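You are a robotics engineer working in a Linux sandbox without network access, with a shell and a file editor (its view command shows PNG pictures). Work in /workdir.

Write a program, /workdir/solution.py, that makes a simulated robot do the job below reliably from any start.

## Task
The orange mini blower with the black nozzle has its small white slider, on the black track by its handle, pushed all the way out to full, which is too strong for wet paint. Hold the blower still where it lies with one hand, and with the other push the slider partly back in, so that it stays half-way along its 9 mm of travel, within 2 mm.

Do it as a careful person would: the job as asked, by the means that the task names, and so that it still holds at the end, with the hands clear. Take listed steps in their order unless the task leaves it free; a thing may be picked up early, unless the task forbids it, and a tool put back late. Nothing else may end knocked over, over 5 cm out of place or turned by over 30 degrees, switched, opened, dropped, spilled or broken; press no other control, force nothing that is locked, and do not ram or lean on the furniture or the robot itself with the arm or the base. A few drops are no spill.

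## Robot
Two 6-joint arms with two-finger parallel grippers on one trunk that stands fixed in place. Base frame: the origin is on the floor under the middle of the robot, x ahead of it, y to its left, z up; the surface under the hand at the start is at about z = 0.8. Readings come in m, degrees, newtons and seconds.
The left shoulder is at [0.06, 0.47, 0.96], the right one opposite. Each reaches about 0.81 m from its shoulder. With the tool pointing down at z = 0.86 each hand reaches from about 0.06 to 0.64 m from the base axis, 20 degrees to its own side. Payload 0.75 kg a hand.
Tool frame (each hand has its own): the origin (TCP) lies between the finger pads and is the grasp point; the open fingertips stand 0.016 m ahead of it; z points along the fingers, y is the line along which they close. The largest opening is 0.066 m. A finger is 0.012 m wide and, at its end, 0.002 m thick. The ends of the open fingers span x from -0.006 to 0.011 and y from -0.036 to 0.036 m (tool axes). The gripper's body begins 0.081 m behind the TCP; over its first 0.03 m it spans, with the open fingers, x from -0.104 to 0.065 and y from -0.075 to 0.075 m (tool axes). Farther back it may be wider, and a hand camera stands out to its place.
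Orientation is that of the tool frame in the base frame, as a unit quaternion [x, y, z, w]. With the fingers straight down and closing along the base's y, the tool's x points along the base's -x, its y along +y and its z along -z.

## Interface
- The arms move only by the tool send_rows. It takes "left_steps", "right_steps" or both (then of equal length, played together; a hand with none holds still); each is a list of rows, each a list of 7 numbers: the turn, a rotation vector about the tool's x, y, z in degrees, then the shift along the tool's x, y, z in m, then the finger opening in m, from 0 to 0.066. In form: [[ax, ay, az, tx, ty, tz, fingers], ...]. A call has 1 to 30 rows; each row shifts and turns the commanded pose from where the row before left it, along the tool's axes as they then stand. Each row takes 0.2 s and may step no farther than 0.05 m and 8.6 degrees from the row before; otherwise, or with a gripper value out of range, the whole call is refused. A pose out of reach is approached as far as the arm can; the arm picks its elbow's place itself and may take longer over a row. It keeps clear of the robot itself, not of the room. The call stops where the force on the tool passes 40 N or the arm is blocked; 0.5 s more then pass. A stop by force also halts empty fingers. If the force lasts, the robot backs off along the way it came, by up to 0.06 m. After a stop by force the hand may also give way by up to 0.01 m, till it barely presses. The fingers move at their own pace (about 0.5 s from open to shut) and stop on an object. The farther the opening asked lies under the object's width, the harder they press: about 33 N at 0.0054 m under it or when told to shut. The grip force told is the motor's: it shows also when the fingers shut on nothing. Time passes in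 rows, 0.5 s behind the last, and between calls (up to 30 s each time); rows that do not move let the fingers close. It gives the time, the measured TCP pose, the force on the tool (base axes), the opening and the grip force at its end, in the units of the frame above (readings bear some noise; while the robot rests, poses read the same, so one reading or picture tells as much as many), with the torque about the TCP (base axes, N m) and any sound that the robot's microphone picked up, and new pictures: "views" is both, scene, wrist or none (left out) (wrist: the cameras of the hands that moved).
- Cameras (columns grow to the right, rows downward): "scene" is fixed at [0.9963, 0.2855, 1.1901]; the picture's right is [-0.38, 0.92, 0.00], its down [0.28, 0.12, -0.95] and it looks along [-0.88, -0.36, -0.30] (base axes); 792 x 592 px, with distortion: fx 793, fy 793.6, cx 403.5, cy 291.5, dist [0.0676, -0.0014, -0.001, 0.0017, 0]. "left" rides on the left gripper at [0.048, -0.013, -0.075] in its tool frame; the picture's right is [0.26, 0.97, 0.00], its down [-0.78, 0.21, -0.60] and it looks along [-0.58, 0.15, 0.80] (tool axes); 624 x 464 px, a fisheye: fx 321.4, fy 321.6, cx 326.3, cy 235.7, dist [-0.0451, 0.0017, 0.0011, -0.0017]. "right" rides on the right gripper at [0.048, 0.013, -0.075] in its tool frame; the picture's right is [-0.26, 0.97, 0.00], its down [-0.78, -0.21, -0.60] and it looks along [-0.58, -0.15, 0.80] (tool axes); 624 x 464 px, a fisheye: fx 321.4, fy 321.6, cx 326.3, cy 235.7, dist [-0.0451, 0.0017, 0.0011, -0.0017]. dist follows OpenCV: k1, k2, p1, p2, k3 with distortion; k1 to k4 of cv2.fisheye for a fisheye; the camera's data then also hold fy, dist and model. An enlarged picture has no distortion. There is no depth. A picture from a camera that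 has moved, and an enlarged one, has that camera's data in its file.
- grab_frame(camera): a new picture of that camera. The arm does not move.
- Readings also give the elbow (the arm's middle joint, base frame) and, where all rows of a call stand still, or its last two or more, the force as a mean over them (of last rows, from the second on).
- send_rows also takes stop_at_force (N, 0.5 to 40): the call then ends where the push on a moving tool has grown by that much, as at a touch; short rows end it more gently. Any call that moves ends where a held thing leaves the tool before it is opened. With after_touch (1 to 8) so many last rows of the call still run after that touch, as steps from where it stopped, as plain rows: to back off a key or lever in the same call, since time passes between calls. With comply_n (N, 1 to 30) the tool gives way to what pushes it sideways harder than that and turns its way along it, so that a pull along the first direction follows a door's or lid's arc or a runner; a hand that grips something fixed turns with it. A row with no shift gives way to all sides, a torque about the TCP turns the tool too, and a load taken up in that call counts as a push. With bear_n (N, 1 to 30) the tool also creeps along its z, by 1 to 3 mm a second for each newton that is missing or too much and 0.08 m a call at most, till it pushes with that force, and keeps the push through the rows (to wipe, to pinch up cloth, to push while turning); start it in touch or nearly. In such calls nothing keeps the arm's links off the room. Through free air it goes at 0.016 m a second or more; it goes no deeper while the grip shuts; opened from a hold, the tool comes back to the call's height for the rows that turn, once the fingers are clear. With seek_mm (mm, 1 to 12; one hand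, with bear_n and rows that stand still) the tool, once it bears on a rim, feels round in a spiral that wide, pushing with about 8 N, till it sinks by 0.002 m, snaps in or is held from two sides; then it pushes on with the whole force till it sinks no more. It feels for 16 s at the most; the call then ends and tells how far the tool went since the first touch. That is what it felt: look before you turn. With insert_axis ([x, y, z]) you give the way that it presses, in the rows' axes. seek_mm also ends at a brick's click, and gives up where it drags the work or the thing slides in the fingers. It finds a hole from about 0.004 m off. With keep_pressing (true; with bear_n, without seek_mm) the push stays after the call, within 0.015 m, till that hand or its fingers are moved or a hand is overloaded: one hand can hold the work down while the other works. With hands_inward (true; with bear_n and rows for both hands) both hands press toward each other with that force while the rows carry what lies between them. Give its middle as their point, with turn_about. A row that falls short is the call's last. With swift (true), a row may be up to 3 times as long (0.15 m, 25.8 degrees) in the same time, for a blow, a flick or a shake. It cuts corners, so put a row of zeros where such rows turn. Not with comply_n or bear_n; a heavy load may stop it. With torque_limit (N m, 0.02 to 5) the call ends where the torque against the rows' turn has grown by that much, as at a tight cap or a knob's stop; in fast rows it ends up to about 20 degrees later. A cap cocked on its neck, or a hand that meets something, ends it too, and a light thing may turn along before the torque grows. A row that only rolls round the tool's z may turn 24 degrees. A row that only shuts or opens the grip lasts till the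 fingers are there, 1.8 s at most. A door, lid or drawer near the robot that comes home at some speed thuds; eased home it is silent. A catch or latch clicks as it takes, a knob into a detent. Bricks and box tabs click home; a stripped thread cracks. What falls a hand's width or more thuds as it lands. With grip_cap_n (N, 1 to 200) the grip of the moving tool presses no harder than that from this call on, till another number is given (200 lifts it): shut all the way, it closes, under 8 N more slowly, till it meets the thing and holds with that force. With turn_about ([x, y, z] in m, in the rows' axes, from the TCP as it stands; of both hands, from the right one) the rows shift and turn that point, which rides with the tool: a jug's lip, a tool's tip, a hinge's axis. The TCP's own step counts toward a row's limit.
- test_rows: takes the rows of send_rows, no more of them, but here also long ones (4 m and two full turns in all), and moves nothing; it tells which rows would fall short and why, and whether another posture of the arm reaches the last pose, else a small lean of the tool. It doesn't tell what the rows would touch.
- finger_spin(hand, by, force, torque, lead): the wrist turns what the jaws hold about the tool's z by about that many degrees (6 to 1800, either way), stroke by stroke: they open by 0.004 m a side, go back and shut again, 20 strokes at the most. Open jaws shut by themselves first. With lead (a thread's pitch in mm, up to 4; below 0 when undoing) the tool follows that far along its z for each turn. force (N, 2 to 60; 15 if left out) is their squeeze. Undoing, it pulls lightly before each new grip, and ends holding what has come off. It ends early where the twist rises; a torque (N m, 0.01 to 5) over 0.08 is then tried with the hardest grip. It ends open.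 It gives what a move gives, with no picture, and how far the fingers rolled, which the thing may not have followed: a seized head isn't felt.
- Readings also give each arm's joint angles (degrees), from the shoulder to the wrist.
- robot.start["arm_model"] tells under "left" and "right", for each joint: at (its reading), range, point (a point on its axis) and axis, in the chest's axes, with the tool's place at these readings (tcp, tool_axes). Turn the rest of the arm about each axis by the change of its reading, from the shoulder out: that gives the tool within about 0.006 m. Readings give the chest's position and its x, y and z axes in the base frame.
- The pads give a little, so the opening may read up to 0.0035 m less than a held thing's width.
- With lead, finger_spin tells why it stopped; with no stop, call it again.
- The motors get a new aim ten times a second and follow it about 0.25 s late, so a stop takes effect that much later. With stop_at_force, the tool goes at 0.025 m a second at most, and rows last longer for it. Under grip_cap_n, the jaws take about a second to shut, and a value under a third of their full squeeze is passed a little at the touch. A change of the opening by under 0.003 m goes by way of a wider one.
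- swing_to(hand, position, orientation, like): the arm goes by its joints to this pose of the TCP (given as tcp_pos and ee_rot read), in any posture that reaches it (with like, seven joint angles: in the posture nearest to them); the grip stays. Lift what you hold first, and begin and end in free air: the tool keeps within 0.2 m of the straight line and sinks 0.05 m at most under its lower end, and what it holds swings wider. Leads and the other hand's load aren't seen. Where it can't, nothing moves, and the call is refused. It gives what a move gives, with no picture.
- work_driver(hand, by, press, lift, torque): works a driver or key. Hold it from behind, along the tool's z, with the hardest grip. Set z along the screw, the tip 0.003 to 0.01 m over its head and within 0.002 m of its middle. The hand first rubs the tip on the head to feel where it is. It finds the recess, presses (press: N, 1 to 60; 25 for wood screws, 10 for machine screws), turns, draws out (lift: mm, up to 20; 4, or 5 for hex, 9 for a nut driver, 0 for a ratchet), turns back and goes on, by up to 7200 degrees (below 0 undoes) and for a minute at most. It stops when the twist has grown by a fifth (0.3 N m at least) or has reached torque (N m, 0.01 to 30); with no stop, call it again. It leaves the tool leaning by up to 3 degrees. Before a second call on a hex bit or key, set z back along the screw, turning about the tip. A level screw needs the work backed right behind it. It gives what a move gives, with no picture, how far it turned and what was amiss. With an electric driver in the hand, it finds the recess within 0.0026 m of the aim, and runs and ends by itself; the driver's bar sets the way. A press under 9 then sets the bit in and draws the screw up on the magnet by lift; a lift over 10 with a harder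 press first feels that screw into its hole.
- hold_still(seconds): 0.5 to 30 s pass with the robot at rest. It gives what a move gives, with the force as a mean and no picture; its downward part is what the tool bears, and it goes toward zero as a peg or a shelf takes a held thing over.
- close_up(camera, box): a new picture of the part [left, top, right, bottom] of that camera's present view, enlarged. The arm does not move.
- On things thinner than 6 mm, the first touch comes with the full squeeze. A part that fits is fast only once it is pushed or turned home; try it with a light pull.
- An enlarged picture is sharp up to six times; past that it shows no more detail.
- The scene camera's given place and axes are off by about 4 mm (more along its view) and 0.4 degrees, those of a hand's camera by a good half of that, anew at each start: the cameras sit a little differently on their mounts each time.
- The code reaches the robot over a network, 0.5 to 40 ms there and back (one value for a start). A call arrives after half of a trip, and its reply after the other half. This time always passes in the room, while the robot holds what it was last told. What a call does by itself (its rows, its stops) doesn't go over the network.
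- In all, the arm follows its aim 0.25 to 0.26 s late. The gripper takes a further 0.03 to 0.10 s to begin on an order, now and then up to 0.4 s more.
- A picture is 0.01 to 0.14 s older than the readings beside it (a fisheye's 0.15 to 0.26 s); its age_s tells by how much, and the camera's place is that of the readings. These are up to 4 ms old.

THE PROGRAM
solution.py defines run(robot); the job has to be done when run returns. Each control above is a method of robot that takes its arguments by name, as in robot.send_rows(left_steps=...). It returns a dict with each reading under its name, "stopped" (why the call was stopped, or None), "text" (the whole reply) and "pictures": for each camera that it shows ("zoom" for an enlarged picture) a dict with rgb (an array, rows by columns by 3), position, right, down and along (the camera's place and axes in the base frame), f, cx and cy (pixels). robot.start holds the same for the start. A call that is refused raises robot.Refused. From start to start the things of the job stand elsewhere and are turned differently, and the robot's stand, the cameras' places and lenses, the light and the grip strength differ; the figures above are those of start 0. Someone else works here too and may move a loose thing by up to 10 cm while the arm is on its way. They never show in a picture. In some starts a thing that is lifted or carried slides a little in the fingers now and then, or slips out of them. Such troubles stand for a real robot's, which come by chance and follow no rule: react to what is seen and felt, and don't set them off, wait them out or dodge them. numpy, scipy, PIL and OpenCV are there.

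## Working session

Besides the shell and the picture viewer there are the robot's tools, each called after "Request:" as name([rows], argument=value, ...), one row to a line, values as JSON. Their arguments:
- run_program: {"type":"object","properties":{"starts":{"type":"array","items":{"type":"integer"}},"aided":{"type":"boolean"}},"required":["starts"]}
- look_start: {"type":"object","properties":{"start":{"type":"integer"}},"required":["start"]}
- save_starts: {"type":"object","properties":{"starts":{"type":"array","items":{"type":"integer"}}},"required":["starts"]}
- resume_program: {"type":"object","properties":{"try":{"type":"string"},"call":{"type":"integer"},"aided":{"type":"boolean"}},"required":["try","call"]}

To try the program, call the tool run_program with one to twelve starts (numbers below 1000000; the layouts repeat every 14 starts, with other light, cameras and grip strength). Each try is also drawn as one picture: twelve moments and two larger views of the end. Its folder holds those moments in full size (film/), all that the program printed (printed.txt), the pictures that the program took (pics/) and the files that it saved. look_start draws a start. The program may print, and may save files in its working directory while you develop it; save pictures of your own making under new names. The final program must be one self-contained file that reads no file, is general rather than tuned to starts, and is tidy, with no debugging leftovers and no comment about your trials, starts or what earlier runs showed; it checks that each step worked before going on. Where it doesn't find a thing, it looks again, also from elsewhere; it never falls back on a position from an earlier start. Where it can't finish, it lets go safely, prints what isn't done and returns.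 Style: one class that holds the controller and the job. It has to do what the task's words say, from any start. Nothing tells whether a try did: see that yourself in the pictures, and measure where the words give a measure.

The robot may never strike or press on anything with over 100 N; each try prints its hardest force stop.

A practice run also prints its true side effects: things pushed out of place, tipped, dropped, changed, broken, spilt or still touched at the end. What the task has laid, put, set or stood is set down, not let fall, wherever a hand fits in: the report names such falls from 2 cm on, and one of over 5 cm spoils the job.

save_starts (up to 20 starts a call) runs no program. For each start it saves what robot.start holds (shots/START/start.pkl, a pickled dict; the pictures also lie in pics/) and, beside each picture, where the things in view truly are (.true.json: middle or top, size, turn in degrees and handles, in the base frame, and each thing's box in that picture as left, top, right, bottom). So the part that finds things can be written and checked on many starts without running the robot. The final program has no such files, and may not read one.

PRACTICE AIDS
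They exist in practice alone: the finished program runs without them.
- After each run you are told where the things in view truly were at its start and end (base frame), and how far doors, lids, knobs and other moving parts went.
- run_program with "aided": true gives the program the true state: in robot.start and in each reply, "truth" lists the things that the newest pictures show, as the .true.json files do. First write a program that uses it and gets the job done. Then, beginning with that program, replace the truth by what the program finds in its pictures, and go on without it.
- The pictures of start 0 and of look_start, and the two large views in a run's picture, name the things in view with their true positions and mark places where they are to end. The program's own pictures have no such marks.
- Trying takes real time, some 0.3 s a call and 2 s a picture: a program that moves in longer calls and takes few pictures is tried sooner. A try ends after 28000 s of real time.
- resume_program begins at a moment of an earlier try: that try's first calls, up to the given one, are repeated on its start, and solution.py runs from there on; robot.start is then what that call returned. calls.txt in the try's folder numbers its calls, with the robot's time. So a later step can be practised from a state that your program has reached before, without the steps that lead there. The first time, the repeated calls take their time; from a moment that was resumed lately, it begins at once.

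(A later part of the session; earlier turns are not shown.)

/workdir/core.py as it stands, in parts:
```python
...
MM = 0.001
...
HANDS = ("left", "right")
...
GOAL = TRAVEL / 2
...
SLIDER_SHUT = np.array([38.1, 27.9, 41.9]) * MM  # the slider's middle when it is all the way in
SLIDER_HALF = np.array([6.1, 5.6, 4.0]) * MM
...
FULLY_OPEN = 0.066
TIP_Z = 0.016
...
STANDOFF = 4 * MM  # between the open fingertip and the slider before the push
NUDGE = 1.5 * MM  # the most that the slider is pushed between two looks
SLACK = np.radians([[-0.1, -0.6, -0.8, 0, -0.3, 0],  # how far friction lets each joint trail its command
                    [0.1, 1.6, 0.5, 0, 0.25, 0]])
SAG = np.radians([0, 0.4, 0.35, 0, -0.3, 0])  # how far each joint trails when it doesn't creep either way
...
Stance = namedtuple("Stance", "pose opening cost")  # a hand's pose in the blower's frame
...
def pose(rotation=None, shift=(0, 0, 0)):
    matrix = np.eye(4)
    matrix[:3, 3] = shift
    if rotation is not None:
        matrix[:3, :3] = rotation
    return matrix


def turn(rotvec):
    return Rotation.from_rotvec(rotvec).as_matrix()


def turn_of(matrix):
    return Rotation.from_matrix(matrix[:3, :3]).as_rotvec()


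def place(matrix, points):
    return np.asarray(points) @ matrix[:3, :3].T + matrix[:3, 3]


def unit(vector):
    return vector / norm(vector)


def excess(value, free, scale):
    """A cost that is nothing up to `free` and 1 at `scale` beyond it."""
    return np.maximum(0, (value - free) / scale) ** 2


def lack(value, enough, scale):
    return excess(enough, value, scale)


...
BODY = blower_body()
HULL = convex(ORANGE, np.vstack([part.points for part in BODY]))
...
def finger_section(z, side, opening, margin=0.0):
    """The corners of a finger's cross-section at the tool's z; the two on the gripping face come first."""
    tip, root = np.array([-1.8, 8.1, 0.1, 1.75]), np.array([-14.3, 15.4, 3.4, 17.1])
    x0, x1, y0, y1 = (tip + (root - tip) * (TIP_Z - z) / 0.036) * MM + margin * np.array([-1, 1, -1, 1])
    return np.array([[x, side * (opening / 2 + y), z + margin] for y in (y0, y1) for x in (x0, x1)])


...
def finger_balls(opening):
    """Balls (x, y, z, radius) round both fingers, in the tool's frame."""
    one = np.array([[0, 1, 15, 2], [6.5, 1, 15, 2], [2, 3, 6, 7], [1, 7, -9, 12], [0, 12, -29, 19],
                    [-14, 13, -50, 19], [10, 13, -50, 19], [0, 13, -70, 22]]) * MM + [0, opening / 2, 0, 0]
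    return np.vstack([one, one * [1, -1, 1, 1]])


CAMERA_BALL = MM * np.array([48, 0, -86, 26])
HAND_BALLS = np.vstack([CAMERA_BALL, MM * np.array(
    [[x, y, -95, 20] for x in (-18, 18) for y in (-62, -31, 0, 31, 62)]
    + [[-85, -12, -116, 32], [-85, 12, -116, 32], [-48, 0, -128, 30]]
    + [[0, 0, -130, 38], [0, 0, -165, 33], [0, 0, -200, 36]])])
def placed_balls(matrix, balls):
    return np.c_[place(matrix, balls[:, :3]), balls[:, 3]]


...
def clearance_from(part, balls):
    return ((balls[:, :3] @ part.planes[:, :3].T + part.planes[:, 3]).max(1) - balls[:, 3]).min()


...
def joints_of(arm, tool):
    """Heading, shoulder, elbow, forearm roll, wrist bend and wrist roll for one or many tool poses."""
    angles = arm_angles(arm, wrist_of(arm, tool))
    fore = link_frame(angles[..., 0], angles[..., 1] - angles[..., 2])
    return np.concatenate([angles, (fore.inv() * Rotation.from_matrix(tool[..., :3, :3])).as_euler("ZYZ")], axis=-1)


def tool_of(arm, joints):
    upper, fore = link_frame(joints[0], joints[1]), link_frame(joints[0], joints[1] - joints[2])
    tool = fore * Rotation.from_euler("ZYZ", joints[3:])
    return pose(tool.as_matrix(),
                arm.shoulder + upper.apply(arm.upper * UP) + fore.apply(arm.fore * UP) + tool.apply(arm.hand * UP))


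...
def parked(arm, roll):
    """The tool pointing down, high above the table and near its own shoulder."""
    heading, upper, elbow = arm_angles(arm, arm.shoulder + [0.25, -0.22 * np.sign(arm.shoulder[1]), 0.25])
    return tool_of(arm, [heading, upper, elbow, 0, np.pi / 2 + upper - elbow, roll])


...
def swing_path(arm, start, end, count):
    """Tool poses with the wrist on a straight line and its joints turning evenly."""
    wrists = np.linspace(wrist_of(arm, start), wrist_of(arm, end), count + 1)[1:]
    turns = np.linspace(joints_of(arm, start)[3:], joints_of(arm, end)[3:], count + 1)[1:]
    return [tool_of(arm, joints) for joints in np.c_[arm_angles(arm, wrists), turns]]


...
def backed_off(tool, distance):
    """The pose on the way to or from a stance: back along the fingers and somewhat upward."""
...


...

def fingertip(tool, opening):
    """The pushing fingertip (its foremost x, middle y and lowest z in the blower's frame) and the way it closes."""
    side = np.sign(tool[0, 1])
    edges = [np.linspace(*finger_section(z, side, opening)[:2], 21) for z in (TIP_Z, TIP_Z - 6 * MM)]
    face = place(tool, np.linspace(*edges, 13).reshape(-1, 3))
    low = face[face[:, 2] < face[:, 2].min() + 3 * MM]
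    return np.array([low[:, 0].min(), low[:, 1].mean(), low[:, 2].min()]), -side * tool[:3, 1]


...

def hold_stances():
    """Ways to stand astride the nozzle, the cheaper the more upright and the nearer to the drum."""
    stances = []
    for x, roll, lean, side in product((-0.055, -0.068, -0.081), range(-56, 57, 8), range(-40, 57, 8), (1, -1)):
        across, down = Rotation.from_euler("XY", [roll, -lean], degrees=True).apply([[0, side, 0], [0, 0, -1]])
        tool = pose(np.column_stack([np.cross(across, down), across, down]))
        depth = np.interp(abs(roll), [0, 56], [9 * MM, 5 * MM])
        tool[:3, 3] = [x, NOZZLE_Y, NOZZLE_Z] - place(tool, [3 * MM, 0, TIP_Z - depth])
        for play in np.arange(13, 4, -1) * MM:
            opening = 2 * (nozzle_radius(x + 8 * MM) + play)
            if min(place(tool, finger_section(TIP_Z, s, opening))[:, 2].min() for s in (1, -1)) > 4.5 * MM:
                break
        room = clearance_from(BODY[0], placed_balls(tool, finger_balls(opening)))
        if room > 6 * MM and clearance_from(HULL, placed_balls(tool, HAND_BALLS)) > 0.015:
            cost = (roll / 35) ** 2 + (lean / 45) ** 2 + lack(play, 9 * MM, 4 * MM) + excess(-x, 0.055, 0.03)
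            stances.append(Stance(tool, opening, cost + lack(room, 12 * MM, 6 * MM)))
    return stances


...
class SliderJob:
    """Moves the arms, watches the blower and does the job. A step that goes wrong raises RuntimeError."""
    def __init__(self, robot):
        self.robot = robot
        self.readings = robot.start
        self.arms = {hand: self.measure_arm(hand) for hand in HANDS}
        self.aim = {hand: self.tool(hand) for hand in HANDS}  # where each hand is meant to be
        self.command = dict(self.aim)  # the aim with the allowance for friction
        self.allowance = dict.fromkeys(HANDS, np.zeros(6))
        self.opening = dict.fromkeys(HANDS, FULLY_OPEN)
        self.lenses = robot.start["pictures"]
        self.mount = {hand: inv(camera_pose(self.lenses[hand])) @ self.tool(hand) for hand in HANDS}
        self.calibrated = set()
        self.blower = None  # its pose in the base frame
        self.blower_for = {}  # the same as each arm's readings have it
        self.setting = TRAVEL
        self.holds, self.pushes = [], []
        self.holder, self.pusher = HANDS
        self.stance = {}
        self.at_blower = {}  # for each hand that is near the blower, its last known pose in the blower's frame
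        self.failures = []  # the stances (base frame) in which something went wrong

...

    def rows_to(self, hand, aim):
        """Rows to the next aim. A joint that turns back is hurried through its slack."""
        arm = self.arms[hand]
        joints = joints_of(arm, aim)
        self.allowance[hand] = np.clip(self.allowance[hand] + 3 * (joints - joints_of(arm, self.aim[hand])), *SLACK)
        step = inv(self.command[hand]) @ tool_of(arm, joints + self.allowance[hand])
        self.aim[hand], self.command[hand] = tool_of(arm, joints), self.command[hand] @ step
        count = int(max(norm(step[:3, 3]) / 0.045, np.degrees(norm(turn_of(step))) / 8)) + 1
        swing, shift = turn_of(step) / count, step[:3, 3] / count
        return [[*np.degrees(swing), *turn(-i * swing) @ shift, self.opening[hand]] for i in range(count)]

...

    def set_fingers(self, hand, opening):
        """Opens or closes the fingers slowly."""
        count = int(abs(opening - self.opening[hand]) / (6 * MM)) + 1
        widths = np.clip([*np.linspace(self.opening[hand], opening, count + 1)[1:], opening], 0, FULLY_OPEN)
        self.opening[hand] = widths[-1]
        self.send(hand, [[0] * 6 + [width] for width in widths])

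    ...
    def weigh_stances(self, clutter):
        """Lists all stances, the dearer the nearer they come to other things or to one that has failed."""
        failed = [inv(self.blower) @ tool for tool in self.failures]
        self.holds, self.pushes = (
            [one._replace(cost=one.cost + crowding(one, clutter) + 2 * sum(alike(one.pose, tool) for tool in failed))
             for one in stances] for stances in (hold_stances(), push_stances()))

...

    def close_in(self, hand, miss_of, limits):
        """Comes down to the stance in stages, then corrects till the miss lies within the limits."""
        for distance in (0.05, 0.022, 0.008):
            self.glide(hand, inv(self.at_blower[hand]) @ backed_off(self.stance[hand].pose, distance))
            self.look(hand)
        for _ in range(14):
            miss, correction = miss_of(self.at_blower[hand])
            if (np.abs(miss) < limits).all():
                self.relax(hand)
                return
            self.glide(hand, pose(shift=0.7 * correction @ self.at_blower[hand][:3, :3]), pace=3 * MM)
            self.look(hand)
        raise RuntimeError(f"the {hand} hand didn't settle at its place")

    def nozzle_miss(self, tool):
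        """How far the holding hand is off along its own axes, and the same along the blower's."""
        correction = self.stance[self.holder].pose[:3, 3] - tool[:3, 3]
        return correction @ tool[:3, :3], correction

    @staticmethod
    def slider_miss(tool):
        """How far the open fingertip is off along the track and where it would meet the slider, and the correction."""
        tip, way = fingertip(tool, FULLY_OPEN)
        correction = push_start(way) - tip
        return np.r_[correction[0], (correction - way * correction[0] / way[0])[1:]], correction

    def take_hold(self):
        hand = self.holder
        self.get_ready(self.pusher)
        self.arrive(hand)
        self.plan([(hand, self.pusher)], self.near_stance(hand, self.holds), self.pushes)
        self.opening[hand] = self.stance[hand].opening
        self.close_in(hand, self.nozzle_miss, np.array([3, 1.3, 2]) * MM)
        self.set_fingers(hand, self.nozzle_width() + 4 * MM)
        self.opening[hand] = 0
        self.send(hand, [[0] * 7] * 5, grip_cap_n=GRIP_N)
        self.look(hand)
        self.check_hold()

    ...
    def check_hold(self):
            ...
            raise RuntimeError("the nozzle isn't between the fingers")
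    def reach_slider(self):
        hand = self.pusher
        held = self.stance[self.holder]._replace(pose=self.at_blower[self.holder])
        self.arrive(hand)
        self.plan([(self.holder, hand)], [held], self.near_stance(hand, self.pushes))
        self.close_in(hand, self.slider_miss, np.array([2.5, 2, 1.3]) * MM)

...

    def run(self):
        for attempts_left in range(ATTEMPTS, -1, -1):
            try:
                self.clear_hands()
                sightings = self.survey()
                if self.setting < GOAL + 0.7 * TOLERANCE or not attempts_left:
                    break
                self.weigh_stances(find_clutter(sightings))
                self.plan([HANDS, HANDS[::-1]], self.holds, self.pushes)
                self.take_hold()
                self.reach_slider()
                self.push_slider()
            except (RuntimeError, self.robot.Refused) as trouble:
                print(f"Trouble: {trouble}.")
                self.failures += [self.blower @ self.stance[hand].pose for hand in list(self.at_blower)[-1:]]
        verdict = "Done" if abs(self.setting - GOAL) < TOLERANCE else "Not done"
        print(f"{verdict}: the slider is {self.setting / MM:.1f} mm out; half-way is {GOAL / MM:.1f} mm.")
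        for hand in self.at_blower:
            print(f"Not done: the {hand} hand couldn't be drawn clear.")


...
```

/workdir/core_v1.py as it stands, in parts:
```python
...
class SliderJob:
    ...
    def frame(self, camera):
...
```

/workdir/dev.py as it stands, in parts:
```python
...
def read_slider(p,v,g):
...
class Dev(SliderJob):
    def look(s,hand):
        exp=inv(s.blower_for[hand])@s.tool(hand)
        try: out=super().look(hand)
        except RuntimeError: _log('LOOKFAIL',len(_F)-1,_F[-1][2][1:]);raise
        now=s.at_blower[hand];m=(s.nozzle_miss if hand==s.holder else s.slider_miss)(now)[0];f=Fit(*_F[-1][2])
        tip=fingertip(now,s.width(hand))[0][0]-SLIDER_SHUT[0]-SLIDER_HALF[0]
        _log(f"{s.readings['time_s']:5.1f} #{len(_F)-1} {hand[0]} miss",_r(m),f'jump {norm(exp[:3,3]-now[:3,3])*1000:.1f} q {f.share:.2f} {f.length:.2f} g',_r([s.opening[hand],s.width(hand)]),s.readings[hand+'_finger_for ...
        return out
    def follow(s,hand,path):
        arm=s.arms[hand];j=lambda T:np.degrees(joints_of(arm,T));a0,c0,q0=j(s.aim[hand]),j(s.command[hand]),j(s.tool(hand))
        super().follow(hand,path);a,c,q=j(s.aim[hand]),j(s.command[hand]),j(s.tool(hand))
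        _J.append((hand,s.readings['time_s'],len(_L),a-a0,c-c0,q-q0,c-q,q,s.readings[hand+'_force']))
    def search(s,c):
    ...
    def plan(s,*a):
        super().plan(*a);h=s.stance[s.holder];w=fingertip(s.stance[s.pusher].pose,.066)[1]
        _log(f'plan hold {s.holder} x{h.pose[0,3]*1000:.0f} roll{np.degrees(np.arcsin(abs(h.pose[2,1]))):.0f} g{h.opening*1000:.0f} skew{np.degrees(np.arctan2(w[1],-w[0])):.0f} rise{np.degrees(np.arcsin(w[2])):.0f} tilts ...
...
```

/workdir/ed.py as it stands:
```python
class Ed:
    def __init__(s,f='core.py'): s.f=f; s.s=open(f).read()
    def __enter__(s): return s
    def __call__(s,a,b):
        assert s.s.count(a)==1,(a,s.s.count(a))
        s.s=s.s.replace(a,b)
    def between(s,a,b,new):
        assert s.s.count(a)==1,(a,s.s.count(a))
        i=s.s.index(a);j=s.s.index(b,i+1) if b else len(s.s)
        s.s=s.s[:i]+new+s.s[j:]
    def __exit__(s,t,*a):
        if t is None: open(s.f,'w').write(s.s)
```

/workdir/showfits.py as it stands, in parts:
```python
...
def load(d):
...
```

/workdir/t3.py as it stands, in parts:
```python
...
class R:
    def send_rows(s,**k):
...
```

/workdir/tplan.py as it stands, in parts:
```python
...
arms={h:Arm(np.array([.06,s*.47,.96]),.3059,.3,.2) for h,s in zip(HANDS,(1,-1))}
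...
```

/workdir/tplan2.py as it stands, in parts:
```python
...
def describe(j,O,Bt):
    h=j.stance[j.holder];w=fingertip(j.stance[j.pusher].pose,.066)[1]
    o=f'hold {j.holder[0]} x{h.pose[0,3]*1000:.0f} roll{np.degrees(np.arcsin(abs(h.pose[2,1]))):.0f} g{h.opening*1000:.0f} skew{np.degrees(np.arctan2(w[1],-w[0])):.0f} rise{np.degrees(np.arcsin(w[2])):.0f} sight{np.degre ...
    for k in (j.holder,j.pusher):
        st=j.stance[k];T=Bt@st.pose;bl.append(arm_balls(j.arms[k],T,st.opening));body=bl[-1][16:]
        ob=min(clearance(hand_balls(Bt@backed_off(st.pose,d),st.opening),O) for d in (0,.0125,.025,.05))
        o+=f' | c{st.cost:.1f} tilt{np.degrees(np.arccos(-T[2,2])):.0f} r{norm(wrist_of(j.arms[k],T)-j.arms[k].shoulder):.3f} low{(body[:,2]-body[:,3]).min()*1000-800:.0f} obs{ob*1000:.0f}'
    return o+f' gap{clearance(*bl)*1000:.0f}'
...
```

```bash
cd /workdir && cat > joints.py <<'E'
import sys,pickle,re,numpy as np
f=lambda v:' '.join(f'{x:5.2f}' for x in v[[0,1,2,4]])
for d in sys.argv[1:]:
    L=open(d+'/log.txt').read().splitlines();print(d)
    for hand,t,n,da,dc,dq,trail,q,F in pickle.load(open(d+'/joints.pkl','rb')):
        if np.abs(da).max()<6 and n<len(L) and ' miss ' in L[n]:
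            print(hand[0],'aim',f(da),'|cmd',f(dc),'|got',f(dq),'|trail',f(trail),re.search(r'miss (\[.*?\])',L[n])[1])
E
python3 joints.py runs/012_start12 runs/012_start11 runs/012_start22
```

```text
runs/012_start12
l aim -0.61 -4.09 -2.64 -2.16 |cmd -0.61 -4.09 -3.94 -2.16 |got -0.68 -4.22 -3.38 -2.04 |trail -0.16 -0.76 -0.43 -0.32 [-0.4 -5.4 23.2]
l aim -0.14 -1.85 -0.54 -0.90 |cmd -0.14 -1.85 -0.54 -0.90 |got -0.14 -1.91 -0.52 -1.19 |trail -0.16 -0.71 -0.45 -0.02 [-0.1 -2.4  9.1]
l aim -0.04 -0.71 -0.08 -0.63 |cmd -0.04 -0.71 -0.08 -0.63 |got -0.08 -0.78 -0.47  0.06 |trail -0.13 -0.64 -0.07 -0.71 [0.9 0.9 2. ]
l aim  0.03 -0.40 -0.57  0.17 |cmd  0.12 -0.40 -0.57  0.66 |got -0.02 -0.23 -0.02 -0.06 |trail  0.01 -0.81 -0.62  0.02 [ 1.1  1.6 -0. ]
l aim  0.05 -0.28 -0.63  0.35 |cmd  0.16 -0.28 -0.63  0.41 |got  0.03 -0.34 -0.86  0.27 |trail  0.15 -0.75 -0.39  0.16 [ 0.2 -0.6  0.4]
l aim  0.00  0.00  0.00  0.00 |cmd -0.15  1.15  0.74 -0.46 |got  0.05  0.08  0.11  0.14 |trail -0.05  0.32  0.24 -0.44 [-1.4  0.   0.4]
r aim  1.24 -0.98  1.73 -3.03 |cmd  1.24 -3.18  1.73 -3.03 |got  1.32 -0.31  2.28 -3.23 |trail  0.24 -0.77 -0.27  0.19 [ -6.5  10.7 -24.1]
r aim  0.58 -0.91  1.37 -2.05 |cmd  0.58 -0.91  1.37 -2.05 |got  0.76 -1.09  1.19 -2.11 |trail  0.07 -0.59 -0.09  0.25 [-2.8  3.5 -6.4]
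r aim  0.23 -0.02  0.75 -0.78 |cmd  0.23 -0.02  0.75 -0.78 |got  0.22 -0.07  0.54 -0.84 |trail  0.09 -0.54  0.12  0.31 [-2.   1.6 -2.6]
r aim  0.11  0.13  0.55 -0.41 |cmd  0.11  0.52  0.55 -0.41 |got  0.12 -0.03  0.01  0.03 |trail  0.08  0.01  0.65 -0.14 [-1.2  0.7 -2.1]
r aim  0.04  0.08  0.39 -0.29 |cmd  0.04  0.32  0.39 -0.29 |got  0.00 -0.04  0.70 -0.52 |trail  0.12  0.37  0.35  0.09 [0.3 0.6 1.9]
r aim  0.05  0.00 -0.24  0.19 |cmd  0.05  0.02 -0.96  0.74 |got  0.13  0.04 -0.50  0.87 |trail  0.04  0.34 -0.11 -0.04 [ 1.8 -0.8 -0.7]
r aim  0.00  0.00  0.00  0.00 |cmd -0.04  0.06  0.46 -0.26 |got -0.00 -0.03 -0.06 -0.13 |trail  0.00  0.43  0.41 -0.17 [ 1.1 -0.6 -0.7]
runs/012_start11
r aim  1.28 -2.92 -0.07 -2.88 |cmd  1.28 -2.92 -0.34 -2.88 |got  1.27 -3.03  0.17 -3.12 |trail  0.15 -0.81 -0.19  0.08 [-0.1 -2.4 20.2]
r aim  0.72 -1.37 -0.10 -1.44 |cmd  0.72 -1.37 -0.40 -1.44 |got  0.70 -1.33  0.01 -1.17 |trail  0.17 -0.84 -0.61 -0.19 [-0.9 -1.2  7.8]
r aim  0.27 -0.72 -0.22 -0.53 |cmd  0.27 -0.72 -0.88 -0.53 |got  0.19 -0.82 -1.04 -0.40 |trail  0.25 -0.74 -0.45 -0.32 [ 4.3 -1.4  4.8]
r aim  0.11 -0.01  0.85 -0.72 |cmd  0.11 -0.01  2.08 -0.72 |got  0.16 -0.05  1.19 -0.78 |trail  0.19 -0.71  0.44 -0.26 [-0.9  0.9 -0.3]
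r aim  0.00  0.00 -0.00  0.00 |cmd -0.19  1.11 -0.09 -0.04 |got  0.02 -0.06  0.02  0.07 |trail -0.02  0.46  0.33 -0.37 [-1.8 -0.1 -1.7]
l aim -0.69 -3.97 -0.05 -4.02 |cmd -0.69 -3.97 -0.27 -4.02 |got -0.91 -3.84  0.04 -4.23 |trail -0.01 -0.77  0.19 -0.36 [ -2.9  -6.3 -22.5]
l aim -0.07 -2.24 -0.30 -1.59 |cmd -0.07 -2.24 -1.20 -1.59 |got -0.05 -2.16 -0.35 -1.86 |trail -0.03 -0.86 -0.66 -0.10 [-2.8 -1.3 -9.4]
l aim -0.25 -0.86  0.04 -0.90 |cmd -0.25 -0.86  0.16 -0.90 |got -0.32 -0.83 -0.09 -1.13 |trail  0.03 -0.90 -0.41  0.13 [ 0.4  1.7 -4.2]
l aim -0.02 -0.18  0.43 -0.56 |cmd -0.02 -0.18  1.47 -0.56 |got  0.04 -0.34  0.69 -0.34 |trail -0.03 -0.75  0.37 -0.09 [-0.7 -2.3  1.6]
l aim -0.00 -0.09 -0.46  0.33 |cmd -0.00 -0.09 -1.76  0.88 |got -0.04 -0.14 -0.89  0.73 |trail  0.01 -0.69 -0.50  0.06 [ 1.   0.8 -0.7]
l aim  0.00  0.00  0.00  0.00 |cmd -0.01  1.09  0.85 -0.36 |got -0.06  0.03  0.04 -0.07 |trail  0.06  0.37  0.31 -0.23 [ 0.6  0.9 -0.8]
runs/012_start22
l aim -0.59 -4.17 -2.32 -1.88 |cmd -0.59 -4.17 -2.32 -1.98 |got -0.50 -4.13 -2.39 -1.55 |trail -0.16 -0.97 -0.66 -0.21 [ 1.6  0.3 22.5]
l aim -0.51 -2.31 -1.72 -0.73 |cmd -0.51 -2.31 -1.72 -0.73 |got -0.37 -2.43 -1.64 -0.68 |trail -0.29 -0.85 -0.74 -0.26 [-0.5 -1.4  6.9]
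l aim -0.20 -0.88 -0.89 -0.05 |cmd -0.20 -0.88 -0.89 -0.05 |got -0.28 -0.92 -0.96 -0.19 |trail -0.21 -0.80 -0.67 -0.11 [0.1 0.5 1.7]
l aim -0.00  0.00  0.00  0.00 |cmd  0.21  1.20  1.02 -0.19 |got  0.03  0.06  0.20  0.05 |trail -0.03  0.34  0.15 -0.35 [-2.7 -0.  -0.2]
r aim  1.03 -3.09 -0.38 -3.08 |cmd  1.03 -3.09 -1.51 -3.08 |got  1.06 -3.30 -0.83 -3.15 |trail  0.20 -0.17 -0.16 -0.36 [ -5.8   4.5 -23. ]
r aim  0.55 -1.34  0.47 -1.44 |cmd  0.55 -1.34  1.60 -1.44 |got  0.56 -1.15  0.97 -1.43 |trail  0.19 -0.36  0.47 -0.37 [-0.6  4.4 -6.9]
r aim  0.17 -0.89 -0.60 -0.33 |cmd  0.17 -0.89 -1.90 -0.33 |got  0.43 -0.95 -1.37 -0.26 |trail -0.06 -0.30 -0.06 -0.44 [ 0.4 -2.4 -5.3]
r aim -0.06 -0.07  0.68 -0.59 |cmd -0.25 -0.07  1.98 -0.59 |got -0.02  0.03  1.55 -1.01 |trail -0.29 -0.40  0.36 -0.02 [2.2 1.6 2.3]
r aim -0.14 -0.21 -0.61  0.40 |cmd -0.15 -0.21 -1.91  0.95 |got -0.19 -0.19 -1.08  0.82 |trail -0.25 -0.41 -0.47  0.11 [ 0.4 -0.9 -2. ]
r aim -0.04 -0.05  0.23 -0.21 |cmd -0.04 -0.05  0.92 -0.76 |got -0.21 -0.27 -0.11 -0.00 |trail -0.08 -0.19  0.57 -0.64 [-0.9 -0.8 -1. ]
r aim  0.00  0.00 -0.00  0.00 |cmd  0.08  0.59 -0.22  0.34 |got  0.04  0.03  0.04 -0.05 |trail -0.04  0.37  0.31 -0.25 [-0.8 -0.8 -0.8]
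```

```bash
cd /workdir && cat > trail.py <<'E'
import sys,pickle,glob,numpy as np
J=[x for d in glob.glob(f'runs/{sys.argv[1]}_start*') for x in pickle.load(open(d+'/joints.pkl','rb'))]
dq=np.array([x[5] for x in J]);tr=np.array([x[6] for x in J]);dc=np.array([x[4] for x in J])
for j in range(6):
    for name,m in(('down',dq[:,j]<-.15),('up',dq[:,j]>.15),('stuck',abs(dq[:,j])<.08)):
        if m.any(): print(j,name,m.sum(),np.percentile(tr[m,j],[0,10,25,50,75,90,100]).round(2))
E
python3 trail.py 012
```

```text
0 down 31 [-0.52 -0.29 -0.22 -0.16 -0.02  0.03  0.22]
0 up 43 [-0.53 -0.24 -0.08  0.11  0.2   0.25  0.38]
0 stuck 36 [-0.39 -0.22 -0.13 -0.04  0.02  0.14  0.25]
1 down 46 [-1.04 -0.9  -0.81 -0.65 -0.36 -0.14  0.91]
1 up 32 [0.09 0.39 0.69 0.88 1.22 1.62 2.19]
1 stuck 32 [-0.71 -0.31  0.31  0.37  0.47  0.71  0.78]
2 down 32 [-1.11 -0.74 -0.66 -0.42 -0.02  0.61  1.98]
2 up 50 [-0.86 -0.24 -0.05  0.17  0.38  0.53  0.77]
2 stuck 28 [-0.62 -0.44 -0.26 -0.12  0.13  0.32  0.65]
3 down 48 [-0.64 -0.33 -0.12  0.02  0.25  0.45  0.65]
3 up 43 [-0.64 -0.22 -0.01  0.21  0.31  0.45  0.89]
3 stuck 20 [-0.57 -0.49  0.    0.12  0.33  0.43  0.53]
4 down 68 [-0.78 -0.52 -0.37 -0.19 -0.03  0.13  0.31]
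4 up 36 [-0.95 -0.27  0.05  0.2   0.4   0.56  0.72]
4 stuck 13 [-0.88 -0.69 -0.37 -0.23  0.02  0.43  0.49]
5 down 43 [-0.79 -0.54 -0.3  -0.17  0.02  0.2   0.42]
5 up 47 [-0.63 -0.45 -0.19  0.    0.24  0.38  0.65]
5 stuck 18 [-0.58 -0.45 -0.24 -0.02  0.04  0.17  0.4 ]
```

```bash
cd /workdir && cp core.py core_v2.py && python3 - <<'E'
from ed import Ed
with Ed() as rep:
    rep.between("SLACK = np.radians(","SAG =",'''SLACK = np.radians([[-0.05, -0.4, -0.3, 0, -0.2, 0],  # how far friction lets each joint trail its command, at least
                    [0.05, 0.8, 0.25, 0, 0.05, 0]])
''')
    rep.between("def fingertip(","def hold_stances",'''def closing_way(tool):
    """The way that the finger behind the slider closes."""
    return -np.sign(tool[0, 1]) * tool[:3, 1]


def imprint(tool, opening, setting):
    """Where points of that finger would meet the slider's back (y and z from its middle), and after how long a run."""
    way = closing_way(tool)
    edges = [np.linspace(*finger_section(z, np.sign(tool[0, 1]), opening)[:2], 21) for z in (TIP_Z, TIP_Z - 0.01)]
    face = place(tool, np.linspace(*edges, 21).reshape(-1, 3)) - SLIDER_SHUT
    runs = (SLIDER_HALF[0] + setting - face[:, 0]) / way[0]
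    return face[:, 1:] + runs[:, None] * way[1:], runs


def free_run(tool, opening, setting, margin):
    """How far the finger closes till it meets a slider that is larger by the margin; infinite if it passes by."""
    marks, runs = imprint(tool, opening, setting)
    return runs[(np.abs(marks) < SLIDER_HALF[1:] + margin).all(1)].min(initial=np.inf)


def slider_miss(tool, setting):
    """How far the open finger is off along its way and where it would meet the slider, and the correction."""
    way = closing_way(tool)
    marks, runs = imprint(tool, FULLY_OPEN, setting)
    marks -= way[1:] / way[0] * MM
    low = marks[:, 1] < marks[:, 1].min() + 3 * MM
    miss = np.array([runs[low].min() - STANDOFF, -marks[low, 0].mean(), SLIDER_HALF[2] - BITE - marks[:, 1].min()])
    return miss, miss[0] * way + [0, *miss[1:]]


def push_stances(setting):
    """Ways to stand behind the slider, the cheaper the straighter they push and the better they show it."""
    stances = []
    for skew, rise, lean, side in product(range(-20, 41, 10), range(0, 41, 4), range(-56, 57, 8), (1, -1)):
        way, down = Rotation.from_euler("ZYX", [-skew, rise, lean], degrees=True).apply([[-1, 0, 0], [0, 0, -1]])
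        tool = pose(np.column_stack([np.cross(-side * way, down), -side * way, down]))
        tool[:3, 3] = slider_miss(tool, setting)[1]
        early, late = (free_run(tool, FULLY_OPEN, GOAL, margin) for margin in (MM, -MM))
        if np.isinf(late):
            continue
        swept = np.vstack([finger_balls(FULLY_OPEN), finger_balls(FULLY_OPEN - 2 * late)])
        room = clearance_from(BODY[0], placed_balls(tool, swept))
        tip = np.vstack([finger_section(TIP_Z, side, FULLY_OPEN - 2 * run) for run in np.linspace(0, late, 6)])
        over_track = clearance_from(BODY[3], np.c_[place(tool, tip), np.zeros(len(tip))])
        sight = np.degrees(np.arcsin(unit(place(tool, CAMERA_BALL[:3]) - SLIDER_SHUT)[2]))
        if room > 4 * MM and over_track > 0 and clearance_from(HULL, placed_balls(tool, HAND_BALLS)) > 0.015:
            cost = (skew / 30) ** 2 + excess(rise, 10, 12) + (lean / 45) ** 2 + excess(late - early, MM, MM)
            cost += lack(room, 9 * MM, 4 * MM) + lack(over_track, 1.5 * MM, MM) + lack(sight, 35, 7)
            stances.append(Stance(tool, FULLY_OPEN, cost))
    return stances


''')
    rep('''NUDGE = 1.5''','''BITE = 4.5 * MM  # how far below its top the fingertip meets the slider
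NUDGE = 1.5''')
    rep('''        self.aim = {hand: self.tool(hand) for hand in HANDS}  # where each hand is meant to be
        self.command = dict(self.aim)  # the aim with the allowance for friction
        self.allowance = dict.fromkeys(HANDS, np.zeros(6))
''','''        self.command = {hand: self.tool(hand) for hand in HANDS}
''')
    rep.between("    def rows_to(","    def set_fingers",'''    def joints(self, hand):
        return joints_of(self.arms[hand], self.tool(hand))

    def rows_to(self, hand, joints):
        """Rows that take the commanded pose on to these joint angles."""
        step = inv(self.command[hand]) @ tool_of(self.arms[hand], joints)
        self.command[hand] = self.command[hand] @ step
        count = int(max(norm(step[:3, 3]) / 0.045, np.degrees(norm(turn_of(step))) / 8)) + 1
        swing, shift = turn_of(step) / count, step[:3, 3] / count
        return [[*np.degrees(swing), *turn(-i * swing) @ shift, self.opening[hand]] for i in range(count)]

    def send(self, hand, rows, **options):
        """Plays the rows and lets the hand come to rest."""
        rows = np.array(rows + [[0] * 6 + [self.opening[hand]]] * 2, float).tolist()
        for first in range(0, len(rows), 30):
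            try:
                self.readings = self.robot.send_rows(**{f"{hand}_steps": rows[first:first + 30]}, **options)
                stopped = self.readings["stopped"]
            except self.robot.Refused as refusal:
                stopped = refusal
            if stopped:
                self.command[hand] = self.tool(hand)
                raise RuntimeError(f"the {hand} hand was stopped ({stopped})")

    def follow(self, hand, path):
        """Moves through tool poses. A joint that starts off or turns back is hurried through its slack."""
        course = joints_of(self.arms[hand], np.array([self.tool(hand), *path]))
        lead, rows = joints_of(self.arms[hand], self.command[hand]) - course[0], []
        for joints, change in zip(course[1:], np.diff(course, axis=0)):
            lead = np.clip(lead + 3 * change, np.minimum(SLACK[0], lead), np.maximum(SLACK[1], lead))
            rows += self.rows_to(hand, joints + lead)
        self.send(hand, rows)

    def swing(self, hand, target):
        arm, start = self.arms[hand], self.tool(hand)
        turning = np.abs(joints_of(arm, target) - self.joints(hand)).max()
        count = int(max(norm(target[:3, 3] - start[:3, 3]) / 0.025, np.degrees(turning) / 7)) + 1
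        self.follow(hand, swing_path(arm, start, target, count))

    def glide(self, hand, step, pace=8 * MM):
        """Moves straight by `step`, given in the tool's frame."""
        count = int(max(norm(step[:3, 3]) / pace, np.degrees(norm(turn_of(step))) / 3)) + 1
        parts = np.linspace(0, 1, count + 1)[1:]
        self.follow(hand, [self.tool(hand) @ pose(turn(part * turn_of(step)), part * step[:3, 3]) for part in parts])

    def relax(self, hand):
        """Takes the strain off the joints, so that the hand stays where it is and doesn't creep on."""
        self.send(hand, self.rows_to(hand, self.joints(hand) + SAG))

''')
    rep('''        widths = np.clip([*np.linspace(self.opening[hand], opening, count + 1)[1:], opening], 0, FULLY_OPEN)
''','''        widths = np.clip(np.linspace(self.opening[hand], opening, count + 1)[1:], 0, FULLY_OPEN)
''')
    rep('''        arm = self.arms[hand]
        self.swing(hand, parked(arm, joints_of(arm, self.aim[hand])[5] if roll is None else roll))
''','''        self.swing(hand, parked(self.arms[hand], self.joints(hand)[5] if roll is None else roll))
''')
    rep("(hold_stances(), push_stances()))","(hold_stances(), push_stances(self.setting)))")
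    rep.between("    def close_in(","    def nozzle_miss",'''    def come_down(self, hand):
        """Nears the stance in stages, with a look after each."""
        for distance in (0.05, 0.022, 0.008):
            self.glide(hand, inv(self.at_blower[hand]) @ backed_off(self.stance[hand].pose, distance))
            self.look(hand)

    def settle(self, hand, miss_of, limits):
        """Corrects the hand's place till the miss lies within the limits."""
        for _ in range(20):
            miss, correction = miss_of(self.at_blower[hand])
            if (np.abs(miss) < limits).all():
                self.relax(hand)
                return
            self.glide(hand, pose(shift=0.7 * correction @ self.at_blower[hand][:3, :3]), pace=3 * MM)
            self.look(hand)
        raise RuntimeError(f"the {hand} hand didn't settle at its place")

''')
    rep.between("    @staticmethod","    def take_hold","")
    rep('''        self.close_in(hand, self.nozzle_miss,''','''        self.come_down(hand)
        self.settle(hand, self.nozzle_miss,''')
    rep("[[0] * 7] * 5, grip","[[0] * 7] * 3, grip")
    rep.between("        self.close_in(hand, self.slider_miss","    def run(self)",'''        self.come_down(hand)

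    def push_slider(self):
        """Sets the open fingertip behind the slider and pushes; anew if it comes near the slider's edge."""
        for _ in range(3):
            self.settle(self.pusher, lambda tool: slider_miss(tool, self.setting), np.array([2.5, 2, 1.3]) * MM)
            if self.close_finger():
                return
            self.set_fingers(self.pusher, FULLY_OPEN)
            self.look(self.pusher)
        raise RuntimeError("the fingertip doesn't stay on the slider")

    def close_finger(self):
        """Closes the finger little by little and reads the slider after each step; tells if it reached the goal."""
        hand = self.pusher
        for _ in range(15):
            setting = read_slider(*self.look(hand), self.setting)
            if setting is None:
                raise RuntimeError("the slider can't be made out")
            self.setting = setting
            if setting < GOAL + 0.5 * MM:
                return True
            self.check_hold()
            tool, width, nudge = self.at_blower[hand], self.width(hand), min(setting - GOAL, NUDGE)
            if np.isinf(free_run(tool, width, setting - nudge, -MM)):
                return False
            if free_run(tool, width, setting, -MM) < -2.5 * MM:
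                break
            run = max(free_run(tool, width, setting, MM), 0) - nudge * closing_way(tool)[0]
            self.set_fingers(hand, self.opening[hand] - 2 * run)
        raise RuntimeError("the slider doesn't follow the finger")

''')
with Ed('dev.py') as rep:
    rep("m=(s.nozzle_miss if hand==s.holder else s.slider_miss)(now)[0]","m=(s.nozzle_miss(now) if hand==s.holder else slider_miss(now,s.setting))[0]")
    rep("tip=fingertip(now,s.width(hand))[0][0]-SLIDER_SHUT[0]-SLIDER_HALF[0]","tip=min([x*MM for x in np.arange(0,20,.1) if free_run(now,s.width(hand),x*MM,0)<0] or [.099])")
    rep("w=fingertip(s.stance[s.pusher].pose,.066)[1]","w=closing_way(s.stance[s.pusher].pose)")
    rep("a0,c0,q0=j(s.aim[hand])","a0,c0,q0=j(s.tool(hand))")
    rep("a,c,q=j(s.aim[hand])","a,c,q=j(path[-1])")
with Ed('tplan2.py') as rep:
    rep("w=fingertip(j.stance[j.pusher].pose,.066)[1]","w=closing_way(j.stance[j.pusher].pose)")
E
grep -n "self.aim\|allowance" core.py
python3 tplan2.py runs/011_start28 runs/011_start29 runs/010_start2 runs/010_start3 runs/011_start32 runs/011_start33 runs/011_start20 runs/010_start7 runs/011_start22 runs/011_start23 runs/011_start24 runs/010_start11 runs/010_start12 runs/010_start13
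```

```text
Traceback (most recent call last):
  File "/workdir/tplan2.py", line 2, in <module>
    from tplan import obstacles
  File "/workdir/tplan.py", line 3, in <module>
    t=time.time();H=hold_stances();P=push_stances();print(len(H),len(P),time.time()-t)
                                     ~~~~~~~~~~~~^^
TypeError: push_stances() missing 1 required positional argument: 'setting'
```

```bash
cd /workdir && sed -i 's/push_stances()/push_stances(TRAVEL)/' tplan.py && echo runs/011_start28 runs/011_start29 runs/010_start2 runs/010_start3 runs/011_start32 runs/011_start33 runs/011_start20 runs/010_start7 runs/011_start22 runs/011_start23 runs/011_start24 runs/010_start11 runs/010_start12 runs/010_start13 > all14.txt && python3 tplan2.py $(cat all14.txt); python3 - <<'E'
import pickle
from core import *
class R: pass
r=R();r.start=pickle.load(open('/workdir/shots/0/start.pkl','rb'));j=SliderJob(r);print(j.arms)
print({k:v for k,v in r.start['arm_model']['left'].items() if k in('range','at')})
E
```

```text
864 1604 1.2961945533752441
 0 hold r x-74 roll8 g52 skew10 rise12 sight85 | c0.5 tilt25 r0.522 low65 obs41 | c0.5 tilt27 r0.477 low97 obs132 gap36 1.7+0.4s
 1 hold r x-69 roll16 g52 skew20 rise12 sight84 | c0.7 tilt29 r0.554 low62 obs44 | c0.8 tilt27 r0.505 low97 obs208 gap38 1.9+0.9s
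 2 hold r x-71 roll24 g52 skew-20 rise16 sight37 | c1.9 tilt24 r0.528 low72 obs39 | c1.2 tilt35 r0.512 low86 obs182 gap26 1.7+1.0s
 3 hold l x-79 roll40 g36 skew0 rise16 sight38 | c3.9 tilt41 r0.573 low41 obs168 | c1.0 tilt35 r0.550 low86 obs35 gap33 1.9+0.2s
 4 hold l x-69 roll24 g46 skew-10 rise16 sight81 | c0.9 tilt33 r0.523 low59 obs168 | c0.6 tilt29 r0.502 low97 obs81 gap36 1.8+0.2s
 5 hold l x-73 roll32 g40 skew0 rise16 sight72 | c1.4 tilt35 r0.569 low50 obs83 | c0.3 tilt18 r0.462 low116 obs92 gap38 1.7+0.4s
 6 hold l x-74 roll16 g52 skew10 rise12 sight81 | c0.7 tilt29 r0.502 low62 obs149 | c0.4 tilt20 r0.509 low114 obs123 gap40 1.7+0.5s
 7 hold r x-84 roll16 g50 skew-20 rise16 sight72 | c1.1 tilt16 r0.498 low85 obs25 | c1.5 tilt43 r0.530 low59 obs141 gap32 2.1+0.5s
 8 hold l x-69 roll24 g46 skew-10 rise16 sight81 | c0.9 tilt33 r0.513 low59 obs183 | c0.6 tilt29 r0.490 low97 obs93 gap36 1.7+0.3s
 9 hold r x-55 roll24 g47 skew-20 rise28 sight68 | c0.6 tilt29 r0.386 low65 obs37 | c3.5 tilt42 r0.586 low77 obs139 gap35 1.7+0.1s
10 hold r x-68 roll8 g52 skew20 rise12 sight80 | c0.5 tilt25 r0.454 low63 obs199 | c1.0 tilt34 r0.493 low79 obs58 gap40 1.7+1.4s
11 hold r x-68 roll32 g40 skew10 rise16 sight44 | c2.8 tilt35 r0.449 low51 obs179 | c0.6 tilt29 r0.398 low97 obs170 gap35 1.8+1.3s
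12 hold r x-84 roll16 g50 skew10 rise12 sight75 | c1.1 tilt16 r0.397 low85 obs179 | c1.0 tilt41 r0.579 low59 obs98 gap34 1.8+0.7s
13 hold l x-71 roll40 g38 skew10 rise12 sight85 | c2.8 tilt40 r0.575 low43 obs89 | c0.5 tilt27 r0.349 low97 obs121 gap38 1.8+0.4s
{'left': Arm(shoulder=array([0.0601, 0.4699, 0.9601]), upper=np.float64(0.30588103896776603), fore=np.float64(0.2999553800150949), hand=np.float64(0.1997190526714965)), 'right': Arm(shoulder=array([ 0.0601, -0.4701,  0.9601]), upper=np.float64(0.30585630613083653), fore=np.float64(0.2999298751375061), hand=np.float64(0.19981886797797646))}
{'at': [41.08, 9.44, 0.0, 80.91, -0.03, 90.45, 40.97], 'range': [[-175.0, 175.0], [-104.0, 70.0], [0.0, 0.0], [2.0, 178.0], [-175.0, 175.0], [-105.0, 126.0], [-175.0, 175.0]]}
```

```bash
cd /workdir && cat core.py dev.py > solution.py && python3 -c "import solution"
```

```text
(no output)
```

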